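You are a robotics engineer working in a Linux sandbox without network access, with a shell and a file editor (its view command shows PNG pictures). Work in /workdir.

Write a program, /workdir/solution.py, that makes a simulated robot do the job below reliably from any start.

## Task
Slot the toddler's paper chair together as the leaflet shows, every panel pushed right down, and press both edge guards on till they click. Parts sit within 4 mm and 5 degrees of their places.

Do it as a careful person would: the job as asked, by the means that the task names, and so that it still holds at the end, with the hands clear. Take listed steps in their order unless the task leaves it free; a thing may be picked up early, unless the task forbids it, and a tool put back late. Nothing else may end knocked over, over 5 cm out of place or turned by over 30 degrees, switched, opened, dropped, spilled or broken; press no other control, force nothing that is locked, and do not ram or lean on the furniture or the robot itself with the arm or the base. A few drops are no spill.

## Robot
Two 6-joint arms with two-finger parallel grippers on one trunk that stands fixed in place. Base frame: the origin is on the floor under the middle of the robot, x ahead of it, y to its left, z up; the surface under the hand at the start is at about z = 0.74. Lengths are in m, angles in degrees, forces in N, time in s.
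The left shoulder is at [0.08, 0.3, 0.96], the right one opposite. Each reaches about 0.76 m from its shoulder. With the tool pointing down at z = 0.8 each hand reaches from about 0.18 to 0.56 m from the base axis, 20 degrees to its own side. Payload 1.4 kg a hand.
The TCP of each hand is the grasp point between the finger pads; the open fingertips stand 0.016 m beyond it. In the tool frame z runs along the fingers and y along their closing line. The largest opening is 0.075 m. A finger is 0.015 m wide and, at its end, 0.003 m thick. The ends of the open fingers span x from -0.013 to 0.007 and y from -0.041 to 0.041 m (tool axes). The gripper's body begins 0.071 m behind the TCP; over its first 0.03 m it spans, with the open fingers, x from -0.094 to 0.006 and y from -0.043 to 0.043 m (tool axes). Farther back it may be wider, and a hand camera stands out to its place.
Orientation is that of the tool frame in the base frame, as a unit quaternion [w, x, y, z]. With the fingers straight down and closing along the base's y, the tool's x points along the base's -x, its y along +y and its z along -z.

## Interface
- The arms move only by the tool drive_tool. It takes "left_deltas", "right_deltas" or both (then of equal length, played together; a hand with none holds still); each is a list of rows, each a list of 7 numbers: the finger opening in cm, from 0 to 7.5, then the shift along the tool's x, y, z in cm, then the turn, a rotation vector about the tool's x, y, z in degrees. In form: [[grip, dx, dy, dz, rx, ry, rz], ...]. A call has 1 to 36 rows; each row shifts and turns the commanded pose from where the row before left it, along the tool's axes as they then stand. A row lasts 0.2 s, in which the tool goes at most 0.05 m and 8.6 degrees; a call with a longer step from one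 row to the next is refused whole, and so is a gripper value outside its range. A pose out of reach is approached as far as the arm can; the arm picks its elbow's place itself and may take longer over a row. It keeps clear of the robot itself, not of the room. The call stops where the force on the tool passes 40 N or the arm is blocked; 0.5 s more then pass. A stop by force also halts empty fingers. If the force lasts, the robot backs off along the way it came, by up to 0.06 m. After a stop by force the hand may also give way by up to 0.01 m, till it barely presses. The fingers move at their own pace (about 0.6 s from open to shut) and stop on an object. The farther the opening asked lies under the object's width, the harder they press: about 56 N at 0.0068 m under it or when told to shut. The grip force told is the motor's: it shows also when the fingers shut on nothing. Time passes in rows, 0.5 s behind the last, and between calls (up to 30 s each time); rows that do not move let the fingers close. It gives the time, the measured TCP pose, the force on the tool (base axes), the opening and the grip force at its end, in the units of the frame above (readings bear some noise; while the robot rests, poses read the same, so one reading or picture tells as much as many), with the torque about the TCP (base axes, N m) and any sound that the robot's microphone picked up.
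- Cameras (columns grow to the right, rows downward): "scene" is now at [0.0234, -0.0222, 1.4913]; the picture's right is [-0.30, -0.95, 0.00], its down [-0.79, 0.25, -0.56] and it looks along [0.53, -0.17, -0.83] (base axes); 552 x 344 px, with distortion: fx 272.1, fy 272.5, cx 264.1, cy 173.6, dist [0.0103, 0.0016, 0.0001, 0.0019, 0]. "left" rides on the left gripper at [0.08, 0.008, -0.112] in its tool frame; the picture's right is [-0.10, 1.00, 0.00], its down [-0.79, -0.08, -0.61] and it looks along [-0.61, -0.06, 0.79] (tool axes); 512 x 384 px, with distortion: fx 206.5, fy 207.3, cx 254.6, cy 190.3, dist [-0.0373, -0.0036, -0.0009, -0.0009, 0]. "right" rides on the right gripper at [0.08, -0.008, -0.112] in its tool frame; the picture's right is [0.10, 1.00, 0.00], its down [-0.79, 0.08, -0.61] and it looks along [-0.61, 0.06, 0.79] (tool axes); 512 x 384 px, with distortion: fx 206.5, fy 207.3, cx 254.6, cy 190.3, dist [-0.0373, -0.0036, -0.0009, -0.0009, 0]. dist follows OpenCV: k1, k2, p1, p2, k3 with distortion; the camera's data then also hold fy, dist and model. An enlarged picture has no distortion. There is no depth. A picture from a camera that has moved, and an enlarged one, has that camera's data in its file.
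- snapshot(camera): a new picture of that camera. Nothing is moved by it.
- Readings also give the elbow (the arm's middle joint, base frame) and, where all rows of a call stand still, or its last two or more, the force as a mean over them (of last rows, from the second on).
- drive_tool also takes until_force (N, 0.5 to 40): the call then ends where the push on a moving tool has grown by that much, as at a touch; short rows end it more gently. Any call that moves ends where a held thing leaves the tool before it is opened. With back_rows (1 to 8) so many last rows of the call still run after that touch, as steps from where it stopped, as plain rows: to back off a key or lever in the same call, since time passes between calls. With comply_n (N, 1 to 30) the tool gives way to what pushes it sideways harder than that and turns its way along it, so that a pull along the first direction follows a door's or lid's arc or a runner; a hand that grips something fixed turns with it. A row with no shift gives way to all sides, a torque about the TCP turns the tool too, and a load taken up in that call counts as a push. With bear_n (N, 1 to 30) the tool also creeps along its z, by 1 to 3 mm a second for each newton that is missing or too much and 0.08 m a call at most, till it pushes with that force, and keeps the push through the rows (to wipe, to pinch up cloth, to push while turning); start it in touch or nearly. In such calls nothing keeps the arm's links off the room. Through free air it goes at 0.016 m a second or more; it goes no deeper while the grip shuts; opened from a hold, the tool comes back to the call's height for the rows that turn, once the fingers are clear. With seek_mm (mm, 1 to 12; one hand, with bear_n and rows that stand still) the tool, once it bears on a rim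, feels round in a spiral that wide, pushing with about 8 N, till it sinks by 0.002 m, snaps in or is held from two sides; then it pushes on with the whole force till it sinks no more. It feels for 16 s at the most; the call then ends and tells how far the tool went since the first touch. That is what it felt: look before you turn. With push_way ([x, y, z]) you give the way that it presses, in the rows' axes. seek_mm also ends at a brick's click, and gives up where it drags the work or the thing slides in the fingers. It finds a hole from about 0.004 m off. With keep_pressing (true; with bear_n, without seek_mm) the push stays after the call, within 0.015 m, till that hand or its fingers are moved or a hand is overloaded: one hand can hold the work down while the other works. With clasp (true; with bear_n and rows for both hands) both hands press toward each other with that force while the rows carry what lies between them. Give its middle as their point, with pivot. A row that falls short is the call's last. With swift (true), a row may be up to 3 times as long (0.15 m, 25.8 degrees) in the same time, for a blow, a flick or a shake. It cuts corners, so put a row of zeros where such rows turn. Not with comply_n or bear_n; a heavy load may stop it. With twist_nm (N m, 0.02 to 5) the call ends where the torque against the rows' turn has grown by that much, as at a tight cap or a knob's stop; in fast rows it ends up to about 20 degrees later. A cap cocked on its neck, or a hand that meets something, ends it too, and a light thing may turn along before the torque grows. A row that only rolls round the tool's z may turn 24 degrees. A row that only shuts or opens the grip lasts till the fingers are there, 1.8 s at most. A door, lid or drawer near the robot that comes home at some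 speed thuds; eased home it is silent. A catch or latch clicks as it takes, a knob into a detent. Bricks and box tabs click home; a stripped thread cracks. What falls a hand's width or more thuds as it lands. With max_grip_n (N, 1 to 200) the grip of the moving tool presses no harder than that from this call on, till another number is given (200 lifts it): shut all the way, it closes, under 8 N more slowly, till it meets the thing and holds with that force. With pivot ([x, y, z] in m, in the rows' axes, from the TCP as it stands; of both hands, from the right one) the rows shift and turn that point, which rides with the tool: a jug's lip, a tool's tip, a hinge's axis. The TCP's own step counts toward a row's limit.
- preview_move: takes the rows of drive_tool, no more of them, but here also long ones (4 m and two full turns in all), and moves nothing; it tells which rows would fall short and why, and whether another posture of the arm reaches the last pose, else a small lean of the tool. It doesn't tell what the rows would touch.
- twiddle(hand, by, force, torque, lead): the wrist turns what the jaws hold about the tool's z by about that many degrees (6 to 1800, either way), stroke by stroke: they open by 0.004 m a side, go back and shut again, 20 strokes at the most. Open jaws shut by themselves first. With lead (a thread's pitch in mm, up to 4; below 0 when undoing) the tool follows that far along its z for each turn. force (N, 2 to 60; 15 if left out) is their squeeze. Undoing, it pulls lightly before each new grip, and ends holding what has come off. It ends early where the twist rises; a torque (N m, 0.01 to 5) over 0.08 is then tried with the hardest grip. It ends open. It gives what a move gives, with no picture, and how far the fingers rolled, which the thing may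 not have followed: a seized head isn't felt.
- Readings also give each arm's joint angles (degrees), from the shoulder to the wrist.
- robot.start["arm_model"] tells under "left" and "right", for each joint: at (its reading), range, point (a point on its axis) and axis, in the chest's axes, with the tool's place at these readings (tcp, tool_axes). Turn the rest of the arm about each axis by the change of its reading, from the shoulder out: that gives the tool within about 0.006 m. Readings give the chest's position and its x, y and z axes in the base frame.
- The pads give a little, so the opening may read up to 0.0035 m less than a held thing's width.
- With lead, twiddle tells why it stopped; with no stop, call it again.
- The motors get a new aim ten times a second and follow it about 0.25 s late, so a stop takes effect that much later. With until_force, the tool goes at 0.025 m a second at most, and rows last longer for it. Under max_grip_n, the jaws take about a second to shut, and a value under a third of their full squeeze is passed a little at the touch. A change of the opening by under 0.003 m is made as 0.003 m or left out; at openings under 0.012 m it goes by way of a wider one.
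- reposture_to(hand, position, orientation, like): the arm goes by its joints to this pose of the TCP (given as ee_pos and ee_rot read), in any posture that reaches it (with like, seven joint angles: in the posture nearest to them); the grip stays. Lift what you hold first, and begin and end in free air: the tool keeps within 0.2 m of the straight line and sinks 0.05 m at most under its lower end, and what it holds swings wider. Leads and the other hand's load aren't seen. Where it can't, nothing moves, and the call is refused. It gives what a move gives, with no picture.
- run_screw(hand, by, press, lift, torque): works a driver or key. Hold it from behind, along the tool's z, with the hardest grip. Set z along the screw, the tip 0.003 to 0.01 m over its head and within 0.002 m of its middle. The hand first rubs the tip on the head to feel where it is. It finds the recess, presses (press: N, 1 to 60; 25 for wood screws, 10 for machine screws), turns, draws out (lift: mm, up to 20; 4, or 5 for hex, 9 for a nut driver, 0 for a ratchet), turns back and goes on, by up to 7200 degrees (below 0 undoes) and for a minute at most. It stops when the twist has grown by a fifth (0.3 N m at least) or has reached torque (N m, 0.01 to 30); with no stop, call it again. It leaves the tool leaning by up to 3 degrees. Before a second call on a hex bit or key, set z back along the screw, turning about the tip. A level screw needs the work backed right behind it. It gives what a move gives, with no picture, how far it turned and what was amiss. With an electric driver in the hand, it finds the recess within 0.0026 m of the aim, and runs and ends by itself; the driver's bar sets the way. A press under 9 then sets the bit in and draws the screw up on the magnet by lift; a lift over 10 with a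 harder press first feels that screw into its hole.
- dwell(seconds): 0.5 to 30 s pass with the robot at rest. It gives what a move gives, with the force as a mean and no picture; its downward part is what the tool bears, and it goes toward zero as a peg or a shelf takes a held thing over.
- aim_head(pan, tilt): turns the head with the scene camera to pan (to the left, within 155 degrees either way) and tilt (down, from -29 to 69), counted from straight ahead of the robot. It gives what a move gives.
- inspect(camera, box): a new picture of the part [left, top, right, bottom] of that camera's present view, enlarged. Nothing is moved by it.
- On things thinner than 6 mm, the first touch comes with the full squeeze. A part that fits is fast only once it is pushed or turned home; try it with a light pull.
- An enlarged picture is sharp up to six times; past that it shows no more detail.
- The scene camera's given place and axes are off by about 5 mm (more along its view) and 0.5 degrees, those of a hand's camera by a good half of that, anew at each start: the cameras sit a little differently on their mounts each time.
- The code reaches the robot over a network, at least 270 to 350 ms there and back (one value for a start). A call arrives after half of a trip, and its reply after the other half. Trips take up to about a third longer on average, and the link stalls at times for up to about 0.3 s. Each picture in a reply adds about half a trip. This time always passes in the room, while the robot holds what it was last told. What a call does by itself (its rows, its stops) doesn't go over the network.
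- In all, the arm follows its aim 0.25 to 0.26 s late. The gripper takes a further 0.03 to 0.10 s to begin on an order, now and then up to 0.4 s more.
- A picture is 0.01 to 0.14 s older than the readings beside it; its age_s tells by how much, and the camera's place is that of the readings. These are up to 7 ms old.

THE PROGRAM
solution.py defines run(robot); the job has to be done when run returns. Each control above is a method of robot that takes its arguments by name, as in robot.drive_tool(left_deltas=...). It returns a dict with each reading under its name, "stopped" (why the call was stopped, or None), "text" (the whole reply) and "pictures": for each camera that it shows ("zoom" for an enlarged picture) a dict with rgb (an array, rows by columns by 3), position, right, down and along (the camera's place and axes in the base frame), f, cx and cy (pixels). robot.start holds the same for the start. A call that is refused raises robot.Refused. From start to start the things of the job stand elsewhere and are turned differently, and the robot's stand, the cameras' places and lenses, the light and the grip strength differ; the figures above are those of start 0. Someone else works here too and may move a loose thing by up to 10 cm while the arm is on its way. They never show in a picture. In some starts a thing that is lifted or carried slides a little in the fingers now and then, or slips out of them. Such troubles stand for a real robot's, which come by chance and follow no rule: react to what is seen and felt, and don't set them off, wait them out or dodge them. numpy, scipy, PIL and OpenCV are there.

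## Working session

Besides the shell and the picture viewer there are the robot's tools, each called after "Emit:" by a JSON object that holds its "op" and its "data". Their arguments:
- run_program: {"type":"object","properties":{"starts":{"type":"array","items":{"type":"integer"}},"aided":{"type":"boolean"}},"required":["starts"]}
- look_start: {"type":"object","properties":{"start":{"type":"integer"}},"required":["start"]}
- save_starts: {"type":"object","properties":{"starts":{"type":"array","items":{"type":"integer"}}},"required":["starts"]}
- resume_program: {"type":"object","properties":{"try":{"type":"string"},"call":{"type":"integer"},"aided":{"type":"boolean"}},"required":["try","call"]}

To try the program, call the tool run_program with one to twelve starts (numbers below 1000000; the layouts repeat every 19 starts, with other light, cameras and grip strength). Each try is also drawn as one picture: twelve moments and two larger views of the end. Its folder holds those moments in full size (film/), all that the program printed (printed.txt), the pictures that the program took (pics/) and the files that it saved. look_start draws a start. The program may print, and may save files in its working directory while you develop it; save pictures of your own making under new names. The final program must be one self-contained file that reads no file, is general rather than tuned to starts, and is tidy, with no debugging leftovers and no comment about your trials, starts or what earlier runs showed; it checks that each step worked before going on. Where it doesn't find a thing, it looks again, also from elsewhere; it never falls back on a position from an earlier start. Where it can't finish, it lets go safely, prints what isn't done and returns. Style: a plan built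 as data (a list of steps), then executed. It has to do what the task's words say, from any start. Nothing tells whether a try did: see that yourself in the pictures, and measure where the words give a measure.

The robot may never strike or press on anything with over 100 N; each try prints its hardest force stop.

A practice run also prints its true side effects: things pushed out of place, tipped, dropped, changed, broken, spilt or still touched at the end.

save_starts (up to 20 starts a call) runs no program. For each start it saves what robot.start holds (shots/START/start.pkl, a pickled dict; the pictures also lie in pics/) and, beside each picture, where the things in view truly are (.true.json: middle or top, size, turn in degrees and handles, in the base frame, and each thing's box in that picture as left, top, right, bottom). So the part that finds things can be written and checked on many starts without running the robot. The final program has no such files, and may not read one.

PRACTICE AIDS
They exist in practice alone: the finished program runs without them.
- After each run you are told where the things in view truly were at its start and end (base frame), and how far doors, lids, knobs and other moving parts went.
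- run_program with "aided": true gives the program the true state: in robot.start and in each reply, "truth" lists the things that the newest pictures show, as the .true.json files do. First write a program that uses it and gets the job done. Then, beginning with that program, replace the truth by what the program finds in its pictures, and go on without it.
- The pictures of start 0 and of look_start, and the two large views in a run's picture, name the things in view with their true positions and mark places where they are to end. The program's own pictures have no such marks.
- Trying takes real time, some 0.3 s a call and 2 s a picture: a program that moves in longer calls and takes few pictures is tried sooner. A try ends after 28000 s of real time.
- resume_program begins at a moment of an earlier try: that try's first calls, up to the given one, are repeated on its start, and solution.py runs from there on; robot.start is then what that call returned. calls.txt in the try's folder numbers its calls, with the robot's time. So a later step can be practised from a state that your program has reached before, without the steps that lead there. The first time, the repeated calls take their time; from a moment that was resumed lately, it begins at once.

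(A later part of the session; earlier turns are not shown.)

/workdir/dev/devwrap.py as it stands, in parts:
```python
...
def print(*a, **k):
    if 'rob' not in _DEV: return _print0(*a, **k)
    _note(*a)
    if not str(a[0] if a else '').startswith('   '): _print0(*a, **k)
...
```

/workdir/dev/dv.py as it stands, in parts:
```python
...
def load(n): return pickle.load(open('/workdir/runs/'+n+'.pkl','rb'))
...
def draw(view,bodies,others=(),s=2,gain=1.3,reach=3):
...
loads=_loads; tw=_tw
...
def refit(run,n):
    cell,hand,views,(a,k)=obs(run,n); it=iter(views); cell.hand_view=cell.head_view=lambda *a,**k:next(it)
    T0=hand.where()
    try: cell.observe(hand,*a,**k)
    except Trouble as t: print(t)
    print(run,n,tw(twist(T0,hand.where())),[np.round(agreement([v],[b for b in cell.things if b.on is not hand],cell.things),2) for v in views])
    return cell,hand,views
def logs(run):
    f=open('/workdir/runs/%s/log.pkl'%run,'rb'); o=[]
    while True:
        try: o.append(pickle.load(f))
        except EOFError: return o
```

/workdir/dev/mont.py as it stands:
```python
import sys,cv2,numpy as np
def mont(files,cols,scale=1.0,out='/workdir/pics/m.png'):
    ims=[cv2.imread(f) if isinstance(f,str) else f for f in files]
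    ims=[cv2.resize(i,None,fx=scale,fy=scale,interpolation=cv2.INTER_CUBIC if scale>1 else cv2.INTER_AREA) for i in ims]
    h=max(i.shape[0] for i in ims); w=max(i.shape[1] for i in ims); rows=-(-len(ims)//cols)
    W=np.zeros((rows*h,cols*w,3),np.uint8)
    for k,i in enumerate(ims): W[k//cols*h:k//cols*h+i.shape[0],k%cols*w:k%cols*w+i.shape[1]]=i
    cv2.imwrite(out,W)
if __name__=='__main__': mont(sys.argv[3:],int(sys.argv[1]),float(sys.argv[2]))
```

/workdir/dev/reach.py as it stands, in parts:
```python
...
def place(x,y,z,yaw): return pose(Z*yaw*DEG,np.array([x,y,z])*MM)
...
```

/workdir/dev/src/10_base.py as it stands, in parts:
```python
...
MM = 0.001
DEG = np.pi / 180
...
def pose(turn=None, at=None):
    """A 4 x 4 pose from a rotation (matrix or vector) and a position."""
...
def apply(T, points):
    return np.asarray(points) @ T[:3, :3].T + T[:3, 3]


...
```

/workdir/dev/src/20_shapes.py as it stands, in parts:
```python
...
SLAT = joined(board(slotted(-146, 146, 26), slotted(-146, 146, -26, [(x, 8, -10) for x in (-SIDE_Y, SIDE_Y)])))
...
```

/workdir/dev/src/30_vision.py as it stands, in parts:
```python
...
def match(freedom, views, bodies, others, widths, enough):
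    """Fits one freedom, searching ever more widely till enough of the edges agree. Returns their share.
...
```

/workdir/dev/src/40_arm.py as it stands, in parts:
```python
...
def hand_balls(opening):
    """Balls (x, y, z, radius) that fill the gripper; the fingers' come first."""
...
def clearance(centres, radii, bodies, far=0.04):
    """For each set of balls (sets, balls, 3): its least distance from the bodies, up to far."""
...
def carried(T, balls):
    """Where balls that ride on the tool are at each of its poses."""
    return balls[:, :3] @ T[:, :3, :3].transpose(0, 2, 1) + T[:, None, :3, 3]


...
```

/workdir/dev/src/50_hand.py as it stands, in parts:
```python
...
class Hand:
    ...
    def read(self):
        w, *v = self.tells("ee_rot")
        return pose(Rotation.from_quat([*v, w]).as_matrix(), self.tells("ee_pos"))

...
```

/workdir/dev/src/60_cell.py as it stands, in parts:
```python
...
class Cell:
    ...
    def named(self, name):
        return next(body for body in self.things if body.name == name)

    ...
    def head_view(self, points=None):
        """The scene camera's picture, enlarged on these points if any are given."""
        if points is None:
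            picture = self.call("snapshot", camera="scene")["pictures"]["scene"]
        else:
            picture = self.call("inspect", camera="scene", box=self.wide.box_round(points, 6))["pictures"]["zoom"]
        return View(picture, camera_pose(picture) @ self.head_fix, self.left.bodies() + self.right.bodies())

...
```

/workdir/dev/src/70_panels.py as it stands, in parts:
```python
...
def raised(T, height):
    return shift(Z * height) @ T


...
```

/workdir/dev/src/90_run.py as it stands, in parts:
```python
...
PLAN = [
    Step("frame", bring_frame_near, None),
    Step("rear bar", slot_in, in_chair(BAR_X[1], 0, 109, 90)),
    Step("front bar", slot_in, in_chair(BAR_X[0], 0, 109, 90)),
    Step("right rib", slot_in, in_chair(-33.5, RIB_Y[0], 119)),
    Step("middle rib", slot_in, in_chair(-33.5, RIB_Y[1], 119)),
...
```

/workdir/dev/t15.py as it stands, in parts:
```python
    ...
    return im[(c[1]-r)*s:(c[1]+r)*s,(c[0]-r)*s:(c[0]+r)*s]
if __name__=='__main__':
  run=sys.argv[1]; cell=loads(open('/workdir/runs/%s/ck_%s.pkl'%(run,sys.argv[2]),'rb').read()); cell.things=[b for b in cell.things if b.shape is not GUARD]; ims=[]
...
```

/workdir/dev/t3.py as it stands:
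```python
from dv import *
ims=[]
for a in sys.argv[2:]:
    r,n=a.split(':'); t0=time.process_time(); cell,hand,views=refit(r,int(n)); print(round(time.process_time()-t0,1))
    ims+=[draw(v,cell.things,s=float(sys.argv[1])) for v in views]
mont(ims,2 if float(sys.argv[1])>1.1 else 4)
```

View /workdir/pics/m.png

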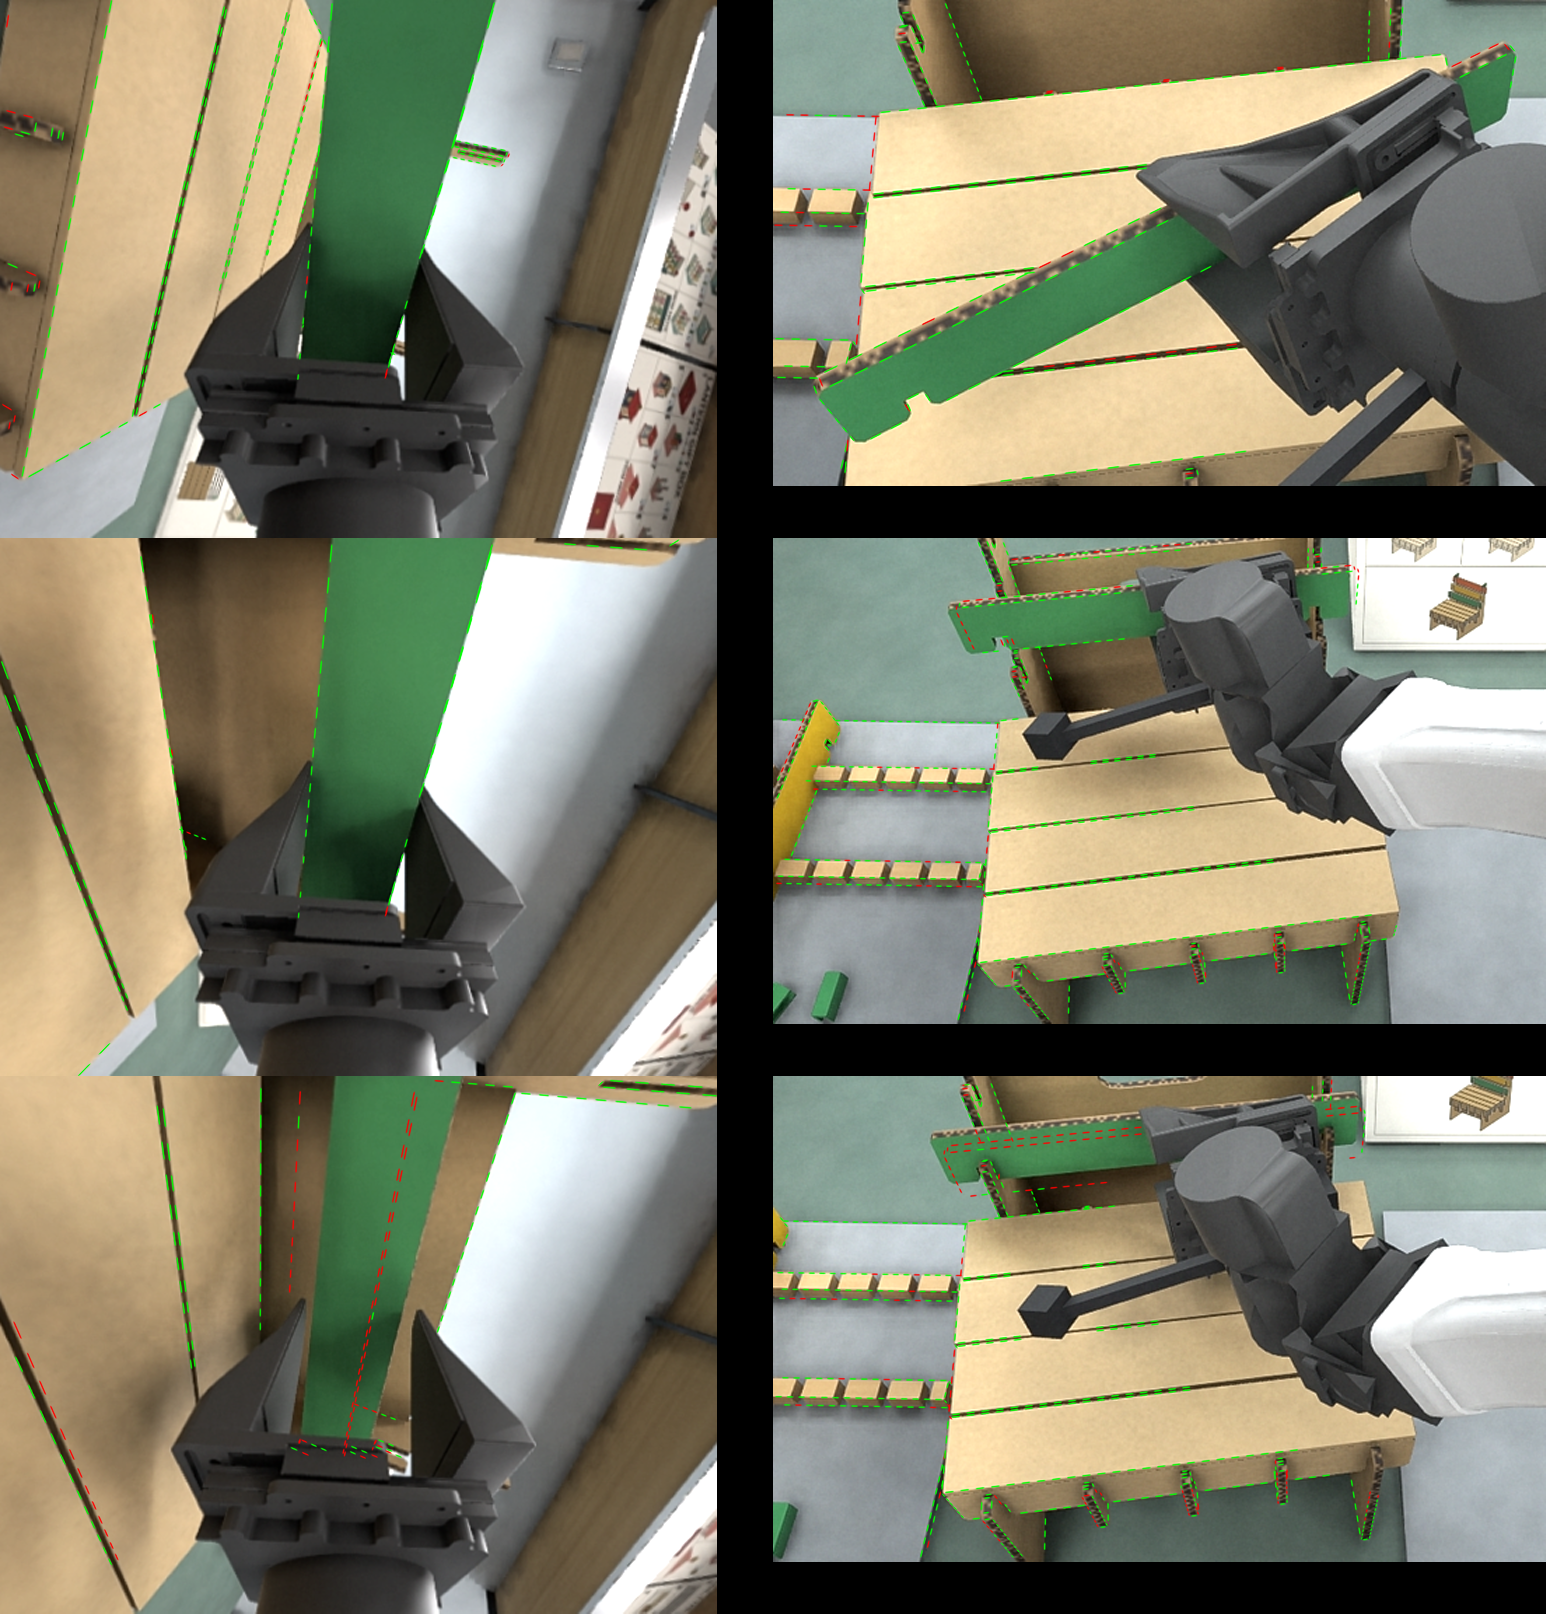

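```bash
cd /workdir/runs; for d in 010_start* 011_start*; do echo "== $d"; grep -n -i "slat" $d/printed.txt | cut -c1-150 | head -5;  sed -n '/#### .* green slat/,/#### .* guard/p' $d/notes.txt | grep -E "lowered|seated|heard|stop|edge grip" | cut -c1-110 | head -14; done 2>/dev/null | head -90
```

```text
== 010_start11
== 010_start14
12:   T k slat [ 83  -1 196] 0.0 0;   T k slat [105  -1 250] 0.0 0;
== 010_start6
== 010_start8
== 011_start20
== 011_start24
28:green slat: the left arm was stopped on its way: out of reach
29:green slat: the left arm was stopped on its way: out of reach
30:green slat: the left arm was stopped on its way: out of reach
31:gave up on the green slat
32:yellow slat: the left arm was stopped on its way: out of reach
   edge grip 10.9 [ 0.    -0.003  0.001] [ 0.    0.98 -0.17]
green slat: the left arm was stopped on its way: out of reach
   edge grip 10.9 [ 0.    -0.003  0.001] [ 0.    0.98 -0.17]
green slat: the left arm was stopped on its way: out of reach
   edge grip 10.9 [ 0.    -0.003  0.001] [ 0.    0.98 -0.17]
green slat: the left arm was stopped on its way: out of reach
   edge grip 12.0 [ 0.    -0.006 -0.   ] [0. 1. 0.]
yellow slat: the left arm was stopped on its way: out of reach
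   edge grip 12.0 [ 0.    -0.006 -0.   ] [0. 1. 0.]
yellow slat: the left arm was stopped on its way: out of reach
   edge grip 12.0 [ 0.    -0.006 -0.   ] [0. 1. 0.]
red slat: the left arm was stopped on its way: out of reach
   edge grip 12.0 [ 0.    -0.006 -0.   ] [0. 1. 0.]
red slat: the left arm was stopped on its way: out of reach
== 011_start25
7:red slat: the red slat does not go into its slots
8:red slat: the red slat does not go into its slots
9:red slat: the red slat does not go into its slots
10:gave up on the red slat
11:TRUE in place 10 worst 1.8 ; off: ['k slat [-474 -540  261] 12 78']
   edge grip 11.0 [ 0.    -0.003  0.001] [ 0.    0.98 -0.17]
   lowered False [ 2.3 -1.  16.5  0.  -0.  -0.4] [-0.1, 0.4, 0.4]
   seated 0.9 [ 0.3  0.1  0.  -0.1  0.  -0. ]
   edge grip 12.0 [ 0.    -0.003  0.001] [ 0.    0.98 -0.17]
   lowered False [ 2.2  0.2 23.7  1.   0.1 -0.3] [-0.6, -0.3, 0.1]
   lowered False [ 1.8  0.8 21.9  1.3  0.4 -0.3] [-0.1, 1.0, 0.7]
   seated 0.95 [ 0.2 -0.1 -0.  -0.1 -0.  -0. ]
   edge grip 12.0 [ 0.    -0.003  0.001] [ 0.    0.98 -0.17]
   lowered False [ 0.3 -2.1 46.8  4.8  0.5  0.1] [-0.4, -0.2, 1.3]
   lowered False [ 0.7  0.2 43.   3.9  1.2  0.1] [1.0, 0.7, 1.9]
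   lowered False [ 4.8 -0.7 41.2  3.9  2.  -0.4] [2.1, 0.9, 1.6]
   lowered False [-0.9  0.2 42.8  3.8  1.2 -0.2] [1.8, 1.2, 0.4]
   lowered False [ 8.  -0.1 40.1  3.8  2.1 -0. ] [-2.1, -0.6, 1.9]
   lowered False [-6.   0.1 46.9  4.3  0.3 -0.2] [0.4, 0.8, 2.3]
== 011_start27
5:green slat: the green slat does not go into its slots
6:green slat: the right hand's camera does not show what it should
7:green slat: the right hand's camera does not show what it should
8:gave up on the green slat
   edge grip 10.5 [ 0.    -0.003  0.001] [ 0.    0.98 -0.17]
   lowered False [-0.3 -0.4 23.1 -0.3  0.1  0.1] [-0.9, -1.0, 0.3]
   lowered False [-0.9  0.4 23.9 -0.1  0.2  0.1] [-0.8, -0.4, 0.6]
   lowered False [ 4.2 -0.5 23.9 -0.2  0.1 -0.1] [0.0, 0.0, 0.7]
   lowered False [-3.6  0.6 27.1 -0.1  0.9 -0.4] [-1.9, -2.0, -0.8]
   lowered False [ 7.1  0.8 28.1  0.4  0.7 -0.2] [-0.1, 0.5, 1.3]
   lowered False [-7.6  0.7 26.6  0.1  0.7 -0.2] [0.5, -0.3, 2.2]
```

```bash
cd /workdir/dev; cat > t19.py <<'E'
from dv import *
cell=loads(open('/workdir/runs/014_start52/ck_12.pkl' if os.path.exists('/workdir/runs/014_start52/ck_12.pkl') else '/workdir/runs/014_start52/ck_11.pkl','rb').read())
for st in PLAN[10:13]:
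    slat=cell.named(st.part); obst=[b for b in cell.things if b is not slat and b.on is not cell.stand and (b.shape is not SLAT or b.T[2,3]<(cell.frame.T@st.place)[2,3])]
    for pitch in (0,10,20,30):
        row=[]
        for depth in (-6,0,6):
            g=pose(-X*(90+pitch)*DEG)@pose(Z*np.pi,Z*depth*MM)
            b=hand_balls(0.052); hs=np.arange(0,25)
            T=np.array([raised(cell.frame.T@st.place@g,h*MM) for h in hs])
            c=clearance(carried(T,b),b[:,3],obst); row.append(int(hs[(c>0).argmax()]) if (c>0).any() else 99)
        print(st.part,pitch,row)
E
python3 t19.py
```

```text
green slat 0 [17, 17, 17]
green slat 10 [6, 7, 8]
green slat 20 [0, 0, 0]
green slat 30 [0, 0, 0]
yellow slat 0 [11, 14, 17]
yellow slat 10 [6, 7, 10]
yellow slat 20 [1, 4, 6]
yellow slat 30 [0, 0, 2]
red slat 0 [10, 13, 17]
red slat 10 [6, 7, 10]
red slat 20 [1, 3, 5]
red slat 30 [0, 0, 2]
```

```bash
cd /workdir/dev; cat > t20.py <<'E'
"""error of the believed place of the held part (chair axes) at the last look before each lowering"""
from dv import *
import re,io,contextlib
def truth_at(L,n):
    T={}
    for l in L:
        if n-3<=l[0]<=n and l[1] in('snapshot','inspect'):
            for t in l[3].get('truth') or []: T[(t['name'],tuple(t['centre']))]=t
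    return list(T.values())
def error(cell,part,T):
    f=[t for t in T if 'frame' in t['name']]
    if not f: return None
    f=f[0]; key=part.name.split()[-1]; c=[t for t in T if key in t['name']]
    if not c: return None
    d=np.array(f['centre'])-apply(cell.frame.T,[0,0,.172]); t=min(c,key=lambda t:np.linalg.norm(t['centre']-d-part.T[:3,3]))
    return (part.T[:3,3]+d-t['centre'])@cell.frame.T[:3,:3]*1e3
def lasts(run):
    out=[];n=None
    for l in open('/workdir/runs/%s/notes.txt'%run):
        m=re.match(r'obs (\d+)',l)
        if m: n=int(m[1])
        if l.startswith(('   lowered','   press')) and n: out.append(n); n=None
    return out
if __name__=='__main__':
  for run in sys.argv[1:]:
    L=logs(run); s=run[4:]+':'
    for n in lasts(run):
        with contextlib.redirect_stdout(io.StringIO()): cell,hand,views=refit(run,n)
        if hand.load:
            e=error(cell,hand.load,truth_at(L,n)); s+=' %s%d%s'%(hand.load.name[:1]+hand.load.name.split()[-1][:1],n,'?' if e is None else str(e.round().astype(int).tolist()).replace(' ',''))
    print(s)
E
python3 t20.py 014_start39 014_start41 > /tmp/a & python3 t20.py 014_start45 014_start52; wait; cat /tmp/a
```

```text
start45: rb58[1,0,0] fb87[1,-1,1] rr117[2,0,0] mr149[2,1,-1] lr182[0,0,-1] cc217[1,-1,-1] cc259[1,-1,-2] cc288[1,0,1] cc323[2,0,-1] gs379[2,-7,-1] ys447[-2,0,4] rs509[3,1,0]
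start52: rb55[1,0,0] fb88[0,-1,0] rr116[1,0,0] mr147[0,0,1] lr176[0,0,1] cc208[0,-1,1] cc238[1,0,-1] cc246[1,0,0] cc274[1,0,0] cc305[0,1,1] cc316[0,0,-1] cc325[0,0,-1] gs374[2,1,-1] ys421[2,1,-1] rs467[6,2,-3]
start39: rb82[0,0,0] fb111[0,-1,1] rr154[-1,-1,0] rr165[0,-1,0] mr200[0,0,0] lr231[-1,1,0] cc265[0,0,-1] cc298[2,0,-1] cc332[2,0,-1] cc360[0,1,2] gs409[3,-4,-1] ys464[4,1,-1] rs515[8,1,-4]
start41: rb31[0,0,0] fb61[0,0,0] rr90[-1,0,-1] mr119[0,-1,0] lr148[0,-1,1] cc192[1,0,-2] cc219[1,0,0] cc250[1,0,-1] cc256[1,0,-1] cc289[1,-1,0] gs344[1,-7,-1] ys532[2,-1,-1] rs604[3,1,-3] gg684[1,1,-1] gg701[5,0,-1]
```

```bash
cd /workdir/runs; f() { sed -n "/$2/,\$p" 014_start$1/notes.txt | grep -v "fits" | sed 's/| all//; s/| fr.*//' | cut -c1-200 | head -$3; }; echo == 45; f 45 '#### 13' 22; echo == 41;  f 41 '#### 13' 48; cd ../dev; python3 t3.py 1.0 014_start39:591 014_start39:599 014_start39:607 014_start41:684
```

```text
== 45
   #### 13 guard
   guard 0.88 [0.297 0.215 0.756] 148 [0. 1. 0.]
   guard 0.9 [0.322 0.284 0.758] -179 [0. 0. 1.]
   move left 0.036 [ 0.   -0.94 -0.34] [-0.115  0.03   0.168] 0 [-0.  0.  1.] 6.8
obs 553 l hand -2.6 -2.2 -1.9 0.4 0.1 -0.1 | hold   0.84/421 0.85/272 part 0.80/106 0.80/69 
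obs 557 l hand 0.3 -0.3 -0.3 -0.1 -0.0 0.0 | hold   0.84/394 0.83/266 part 0.82/106 0.83/69 
obs 566 l hand 0.0 0.0 0.0 0.0 0.0 0.0 | hold 0.0 0.0 0.0 0.0 0.0 0.0  0.44/431 0.79/465 part 0.76/101 0.70/23 
guard: the left hand's camera does not show what it should
   guard 0.9 [0.322 0.283 0.758] -179 [0. 0. 1.]
   move left 0.013 [ 0.34 -0.   -0.94] [-0.115 -0.03   0.168] 20 [-0.  0.  1.] 6.4
call 574 drive_tool ['heard: thud, thud']
obs 577 l hand -0.5 0.6 -0.5 -0.1 -0.3 -0.1 | hold -22.6 3.0 -12.4 2.9 -0.1 0.5  0.88/210 0.95/148 part 0.54/76 0.31/70 
guard: the guard is not where it was
   guard 0.9 [0.322 0.284 0.758] -179 [0. 0. 1.]
   move left 0.013 [ 0.34 -0.   -0.94] [-0.115 -0.03   0.168] -140 [ 0. -0.  1.] 6.4
obs 588 l hand -0.2 1.0 0.1 0.1 0.1 -0.0 | hold -0.6 -0.5 0.0 -0.0 -0.2 -0.1  0.86/209 0.93/152 part 0.51/76 0.30/70 
guard: the guard is not where it was
gave up on the guard
TRUE in place 9 worst 1.5 ; off: ['k slat [ 85   6 212] 0 0', 'k slat [ 309 -185    3] -44 90', 'k slat [129  -8 320] 0 0']
== 41
   #### 13 guard
   guard 0.86 [0.239 0.425 0.756] 156 [0. 1. 0.]
   guard 0.9 [0.249 0.378 0.758] 179 [0. 0. 1.]
   move left 0.013 [ 0.34 -0.   -0.94] [-0.115  0.09   0.168] -100 [0. 0. 1.] 6.6
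obs 632 l hand -1.3 2.0 0.5 -0.1 -0.4 -0.1 | hold   0.80/343 0.80/162 part 0.63/70 0.96/28 
obs 636 l hand 0.2 0.3 -0.3 0.1 -0.1 0.0 | hold   0.84/335 0.74/153 part 0.69/70 0.90/21 
obs 645 l hand -2.1 -1.4 -1.4 -0.2 0.4 -0.1 | hold -0.6 4.2 0.6 0.1 0.0 -0.4  0.83/363 0.81/428 part 0.67/78 0.82/33 
obs 649 l hand -0.4 -0.1 -0.4 -0.1 0.1 0.0 | hold 0.2 0.0 0.1 0.1 -0.1 -0.0  0.85/325 0.79/439 part 0.73/79 0.76/33 
   guard 0.87 [0.239 0.425 0.756] 155 [0. 1. 0.]
   guard 0.89 [0.254 0.16  0.908] 87 [0. 0. 1.]
   move left 0.013 [-0.94  0.   -0.34] [ 0.132 -0.12   0.339] -180 [-0.  0.  1.] 4.3
obs 660 l hand -0.4 0.3 -0.4 -0.6 0.5 0.5 | hold   0.70/556 0.78/493 part 0.77/57 0.90/41 
obs 664 l hand -0.2 0.1 -0.7 0.2 -0.1 -0.2 | hold   0.72/326 0.78/485 part 0.79/57 0.93/40 
obs 676 l hand 2.5 -0.1 1.1 -0.2 0.1 0.1 | hold -0.5 4.6 0.7 0.7 2.3 -0.2  0.80/35 0.00/0 part 0.68/87 0.00/0 
obs 684 l hand 0.1 -0.3 -0.2 -0.0 -0.0 -0.0 | hold -0.1 0.7 0.3 0.2 0.1 0.0  0.71/52 0.00/0 part 0.68/87 0.00/0 
   press 0.018 [-1.   0.7 20.2  0.4  0.3  0.2] [1.5, -0.8, 0.6] [ 0.2  0.3 -0.3  0.   0.2  0.1] [-0.1 -0.1 -0.4 -0.3 -0.   0.1] False
   press 0.002 [-2.6  1.5 19.2  2.1  2.1  0.4] [1.4, -1.8, 3.2] [ 0.2 -0.4 -1.3 -1.4  0.8  0. ] [ 0.4 -1.4 -1.5 -0.8 -0.1  0.1] False
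   press 3 None [-0.9  1.5 18.9  0.3  0.2 -0.3] [0.9, -2.1, 3.0] [-0.  -1.2 -0.4 -3.4  0.8 -0.2] [ 0.6 -1.3 -1.3 -0.7 -0.1  0.1] False
   press 6 None [ 0.9  1.8 16.5 -0.1 -0.1 -0.6] [-0.7, 0.6, 4.0] [ 0.1 -2.5 -0.6 -5.9  1.7 -0.4] [-0.  -2.3 -1.6 -0.5  0.4 -0. ] False
   press 9 None [ 1.5  2.3 15.3 -0.1 -0.3 -0.6] [0.5, -1.5, 8.4] [ 0.1 -3.5 -1.7 -7.9  2.7 -0.1] [ 0.6 -4.3 -3.4 -1.5  0.4 -0. ] False
   press 12 None [ 1.5  1.3 12.9 -0.7 -0.9 -0.6] [0.8, 0.3, 9.6] [ 0.  -4.2 -3.  -9.4  3.6 -0.2] [-0.4 -5.1 -3.9 -1.5  0.8 -0.1] False
call 694 drive_tool ['stops so far: 1', 'stopped in row 2 (left hand): the arm was blocked (hand on something outside); the commanded pose is now the measured one']
   press 15 stopped in row 2 (left hand): the arm was blocked (hand on something outside); the commanded pose is now the measured one [-2.2  2.4 21.8  0.5  0.8 -0. ] [-0.2, 0.8, -0.6] [0. 0. 0. 0. 0. 
call 695 drive_tool ['stops so far: 2', 'stopped in row 8 (left hand): the arm was blocked (hand on something outside); the commanded pose is now the measured one']
   press 19 stopped in row 8 (left hand): the arm was blocked (hand on something outside); the commanded pose is now the measured one [-3.4  3.8 23.1  1.2  1.8 -0. ] [1.2, 0.1, 0.6] [0. 0. 0. 0. 0. 0.
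call 696 drive_tool ['stops so far: 3', 'stopped in row 11 (left hand): the arm was blocked (hand on something outside); the commanded pose is now the measured one']
   press 24 stopped in row 11 (left hand): the arm was blocked (hand on something outside); the commanded pose is now the measured one [-2.3  5.2 18.2  1.5  1.6 -0.8] [-0.4, 0.5, 2.3] [0. 0. 0. 0. 0. 
call 697 drive_tool ['stops so far: 4', 'stopped in row 14 (left hand): the arm was blocked (hand on something outside); the commanded pose is now the measured one']
   press 30 stopped in row 14 (left hand): the arm was blocked (hand on something outside); the commanded pose is now the measured one [-6.1  8.4 25.   3.5  2.9 -0.9] [-0.7, 1.5, 0.0] [0. 0. 0. 0. 0. 
   press 0 [ 3.5  0.5 18.7 -0.6 -0.7 -0.8] [1.6, -3.5, 3.3] [ 0.2 -0.1 -0.3  1.2 -0.6 -0.3] [ 1.1 -1.1 -1.5 -0.9 -0.3  0.1] False
obs 701 l hand -1.0 0.3 1.0 -0.1 -0.2 -0.3 | hold 0.2 -1.0 -4.3 0.2 1.2 -0.3  0.73/83 0.00/0 part 0.66/89 0.00/0 
   press seen [-3.2 -0.7 18.1 -0.8  0.6 -0.3] [1.6, -3.5, 3.3] [ 0.2 -0.1 -0.3  1.2 -0.6 -0.3] [ 1.1 -1.1 -1.5 -0.9 -0.3  0.1] False
call 702 drive_tool ['heard: thud', 'stops so far: 4']
obs 706 l hand 0.9 -1.1 -1.8 0.2 0.0 0.5 | hold   0.78/188 0.80/5 part 0.81/64 0.00/0 
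   press left [ 1.1  0.3  2.2 -0.8 -0.1  0.5] [-1.8, 3.0, -1.7] [-0.1  2.1 -1.4  5.3 -1.6 -0.4] [-0.8  0.4  0.9  0.8  0.2 -0.1] False
== checkpoint 13 call 706 clock 1035.2 10:56:24
   #### 14 guard
call 707 drive_tool ['heard: thud, thud, thud, thud', 'stops so far: 4']
guard: the guard is not found
call 711 drive_tool ['stops so far: 4']
guard: the frame is not found
call 718 drive_tool ['stops so far: 4', 'stopped in row 3 (left hand): the held thing left the tool; the commanded pose is now the measured one']
call 719 drive_tool ['heard: thud, thud', 'stops so far: 4']
guard: the frame is not found
gave up on the guard
.py", line 1117, in survey
    self.find_furniture()
    ~~~~~~~~~~~~~~~~~~~^^
014_start39 591 -2.2 1.9 0.6 -0.2 0.4 -0.2 [array([ 0.8, 89. ]), array([ 0.58, 12.  ]), array([  0.73, 160.  ])]
1.0
014_start39 599 -0.0 0.1 -0.7 0.2 0.5 0.1 [array([  0.85, 131.  ]), array([ 0.56, 25.  ]), array([  0.76, 172.  ])]
0.9
014_start39 607 -0.1 -2.3 -0.4 0.1 0.3 0.1 [array([  0.74, 131.  ]), array([ 0.62, 26.  ]), array([  0.76, 178.  ])]
0.9
014_start41 684 0.1 -0.3 -0.2 -0.0 -0.0 -0.0 [array([ 0.66, 38.  ]), array([ 0.86, 14.  ]), array([0., 0.])]
0.7
```

View /workdir/pics/m.png

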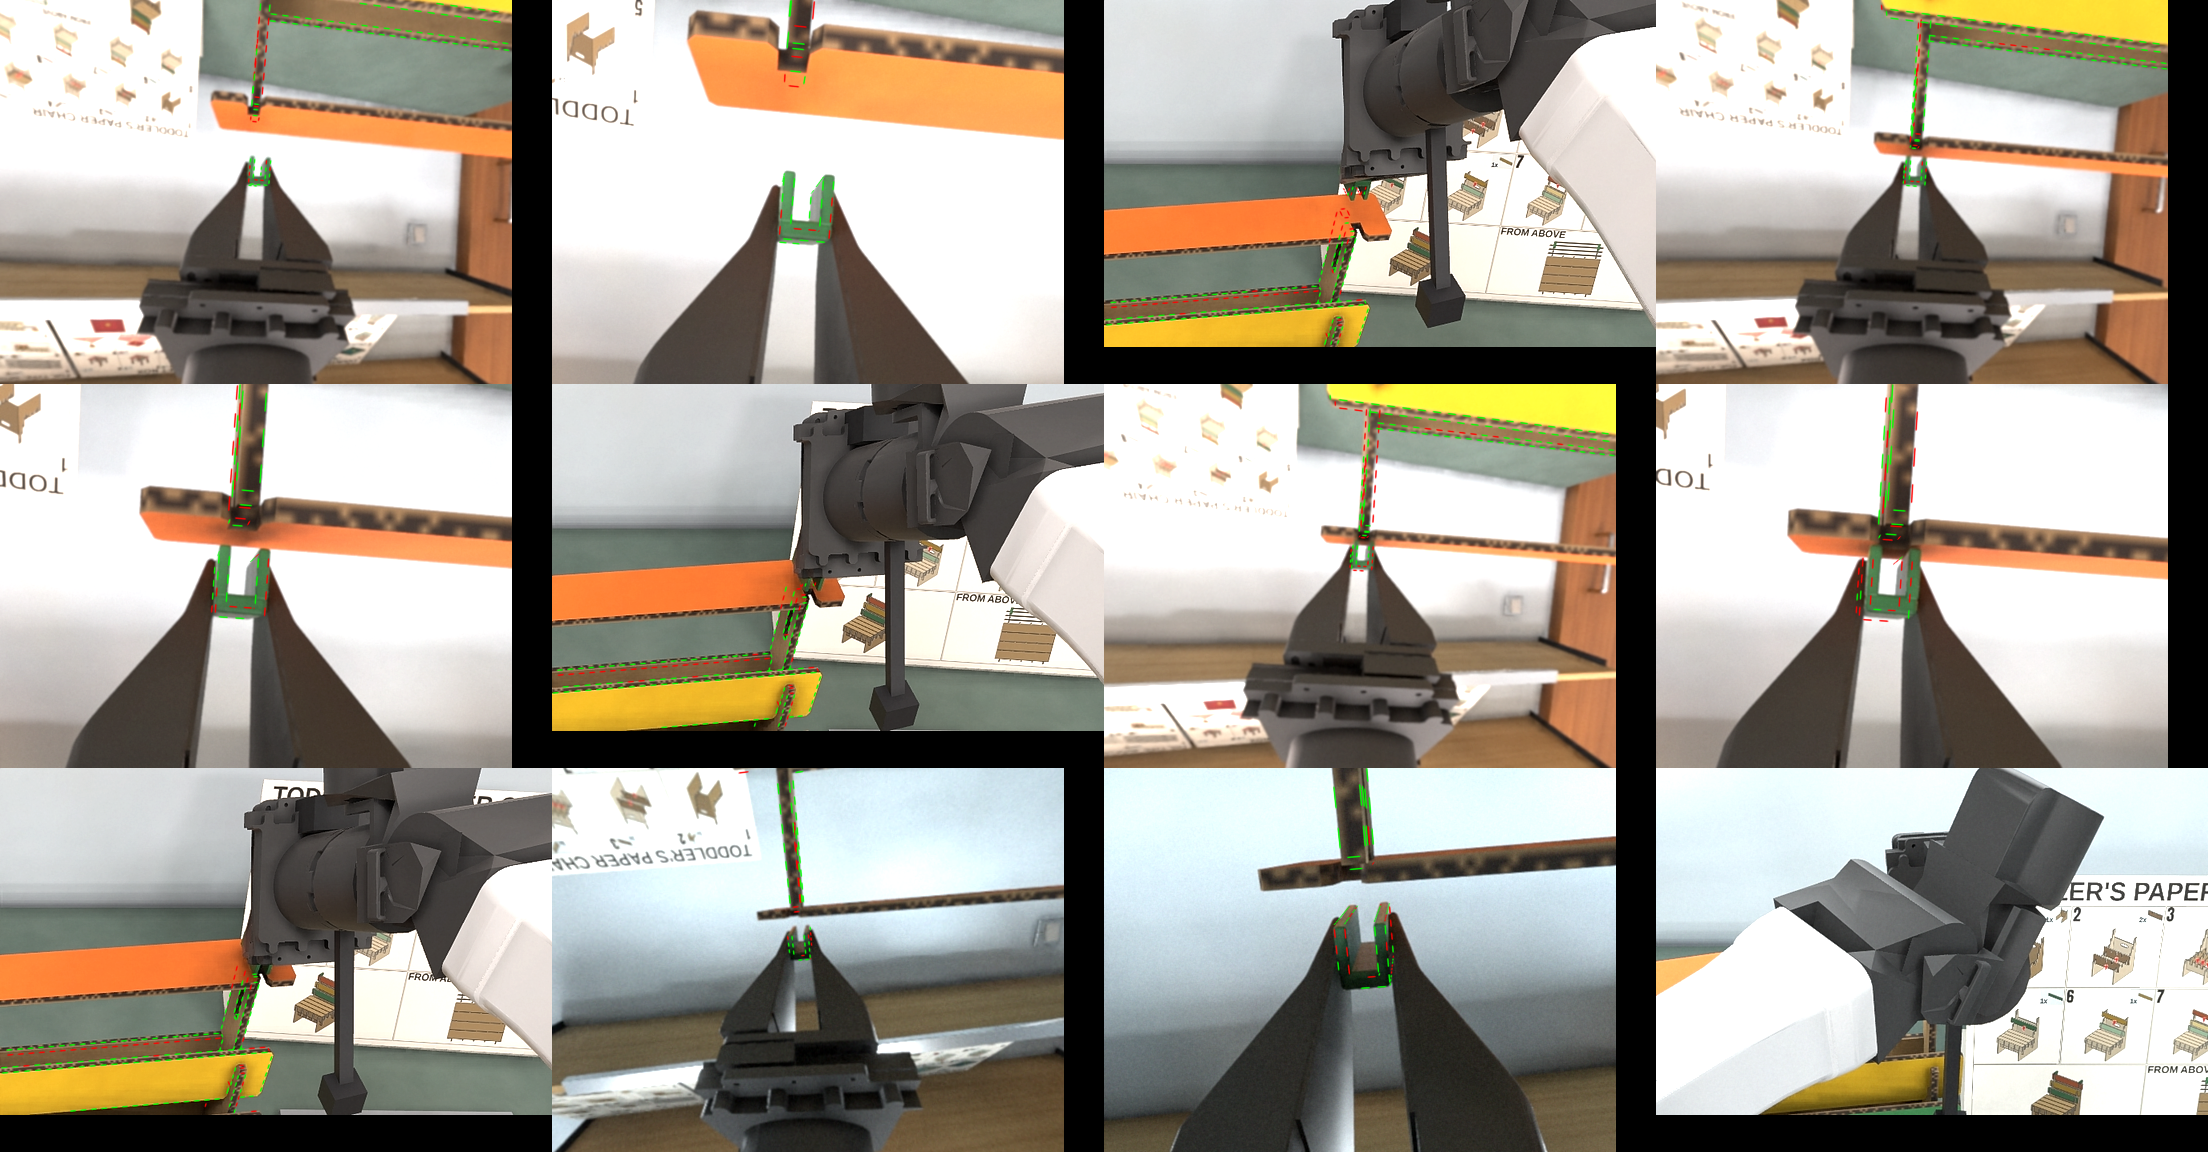

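```bash
cd /workdir/dev; python3 - <<'E'
from dv import *
for l in logs('014_start41'):
    if (685<=l[0]<=708) and l[1]=='drive_tool':
        r=l[3]; d=np.array(l[2].get('left_deltas',[[0]*7])); print(l[0],len(d),d[0,0].round(1),d[:,1:].sum(0).round(1),r['left_ee_pos'],'cmd',l[4][0][:3,3],r['left_opening'],r['left_contact_force'],(r['stopped'] or '')[:20])
cell,hand,views=refit('014_start41',706); ims=[draw(v,cell.things,s=1) for v in views]
cell,hand,views=refit('014_start45',566); ims+=[draw(v,cell.things,s=1) for v in views]
mont(ims,3)
E
```

```text
685 1 0.0 [ 0.   0.   0.1  0.4  0.1 -0. ] [0.5136, -0.0187, 1.1095] cmd [ 0.515 -0.018  1.108] 0.0122 [0.7, 0.0, -0.3] 
686 1 0.0 [ 0.1 -0.   0.1  0.4  0.1 -0. ] [0.514, -0.0198, 1.1048] cmd [ 0.515 -0.019  1.107] 0.0122 [-0.6, 1.6, -1.3] 
687 1 0.0 [-0.3  0.1 -0.2 -0.1 -0.2 -0.3] [0.5139, -0.019, 1.1081] cmd [ 0.515 -0.018  1.111] 0.0122 [0.4, -0.6, 0.0] 
688 1 0.0 [ 0.7 -0.   0.3 -0.2 -0.2 -0.1] [0.5149, -0.0196, 1.1025] cmd [ 0.515 -0.018  1.103] 0.0122 [1.5, -0.8, 0.6] 
689 1 0.0 [ 1.7  0.   0.6 -0.   0.4  0.4] [0.5167, -0.0204, 1.101] cmd [ 0.514 -0.018  1.085] 0.0122 [1.4, -1.8, 3.2] 
690 4 0.0 [ 0.7 -0.  -0.2 -0.3  3.1  3.2] [0.5149, -0.0204, 1.1012] cmd [ 0.51  -0.018  1.079] 0.0122 [0.9, -2.1, 3.0] 
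691 2 0.0 [ 2.2  0.1  0.6 -0.4  3.3  3.1] [0.5132, -0.0208, 1.0988] cmd [ 0.504 -0.016  1.056] 0.0122 [-0.7, 0.6, 4.0] 
692 2 0.0 [ 2.2  0.   0.6 -0.4  3.3  3.1] [0.5127, -0.0214, 1.0977] cmd [ 0.498 -0.013  1.035] 0.0122 [0.5, -1.5, 8.4] 
693 2 0.0 [ 2.2  0.   0.6 -0.5  3.4  3. ] [0.5126, -0.0204, 1.0954] cmd [ 0.491 -0.009  1.014] 0.0122 [0.8, 0.3, 9.6] 
694 2 0.0 [ 2.1  0.   0.6 -0.5  3.4  3. ] [0.5163, -0.0212, 1.104] cmd [ 0.483 -0.004  0.994] 0.0122 [-0.2, 0.8, -0.6] stopped in row 2 (le
695 8 0.0 [14.2  0.6  3.5 -3.  22.  19.7] [0.5177, -0.0224, 1.1051] cmd [0.471 0.003 0.968] 0.0122 [1.2, 0.1, 0.6] stopped in row 8 (le
696 11 0.0 [17.8  0.8  4.4 -4.  28.9 25. ] [0.5169, -0.0239, 1.1001] cmd [0.455 0.014 0.94 ] 0.0122 [-0.4, 0.5, 2.3] stopped in row 11 (l
697 14 0.0 [21.2  1.1  5.5 -6.  36.2 30. ] [0.521, -0.0266, 1.1065] cmd [0.433 0.03  0.909] 0.0122 [-0.7, 1.5, 0.0] stopped in row 14 (l
698 5 0.0 [ 0.7  0.8 -0.4 -2.   2.9  2.9] [0.5104, -0.0198, 1.1012] cmd [ 0.514 -0.019  1.102] 0.0122 [1.6, -3.5, 3.3] 
702 1 3.2 [ 0.  0.  0. -0.  0.  0.] [0.5061, -0.0139, 1.0856] cmd [ 0.514 -0.019  1.102] 0.0323 [0.3, -0.9, -0.1] 
703 1 3.2 [-1.   0.6 -1.2 -0.7  3.3  4. ] [0.4992, -0.0107, 1.092] cmd [ 0.506 -0.014  1.115] 0.0323 [-1.8, 3.0, -1.7] 
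707 19 3.2 [ 14.5  75.4  23.5 -28.8  57.1 -43.6] [0.2213, 0.6468, 1.0787] cmd [0.201 0.604 1.015] 0.0343 [4.0, 3.1, 3.7] 
014_start41 706 0.9 -1.1 -1.8 0.2 0.0 0.5 [array([  0.75, 124.  ]), array([ 0.83, 64.  ]), array([0.8, 5. ])]
the left hand's camera does not show what it should
014_start45 566 0.0 0.0 0.0 0.0 0.0 0.0 [array([  0.42, 348.  ]), array([ 0.52, 83.  ]), array([  0.79, 465.  ])]
```

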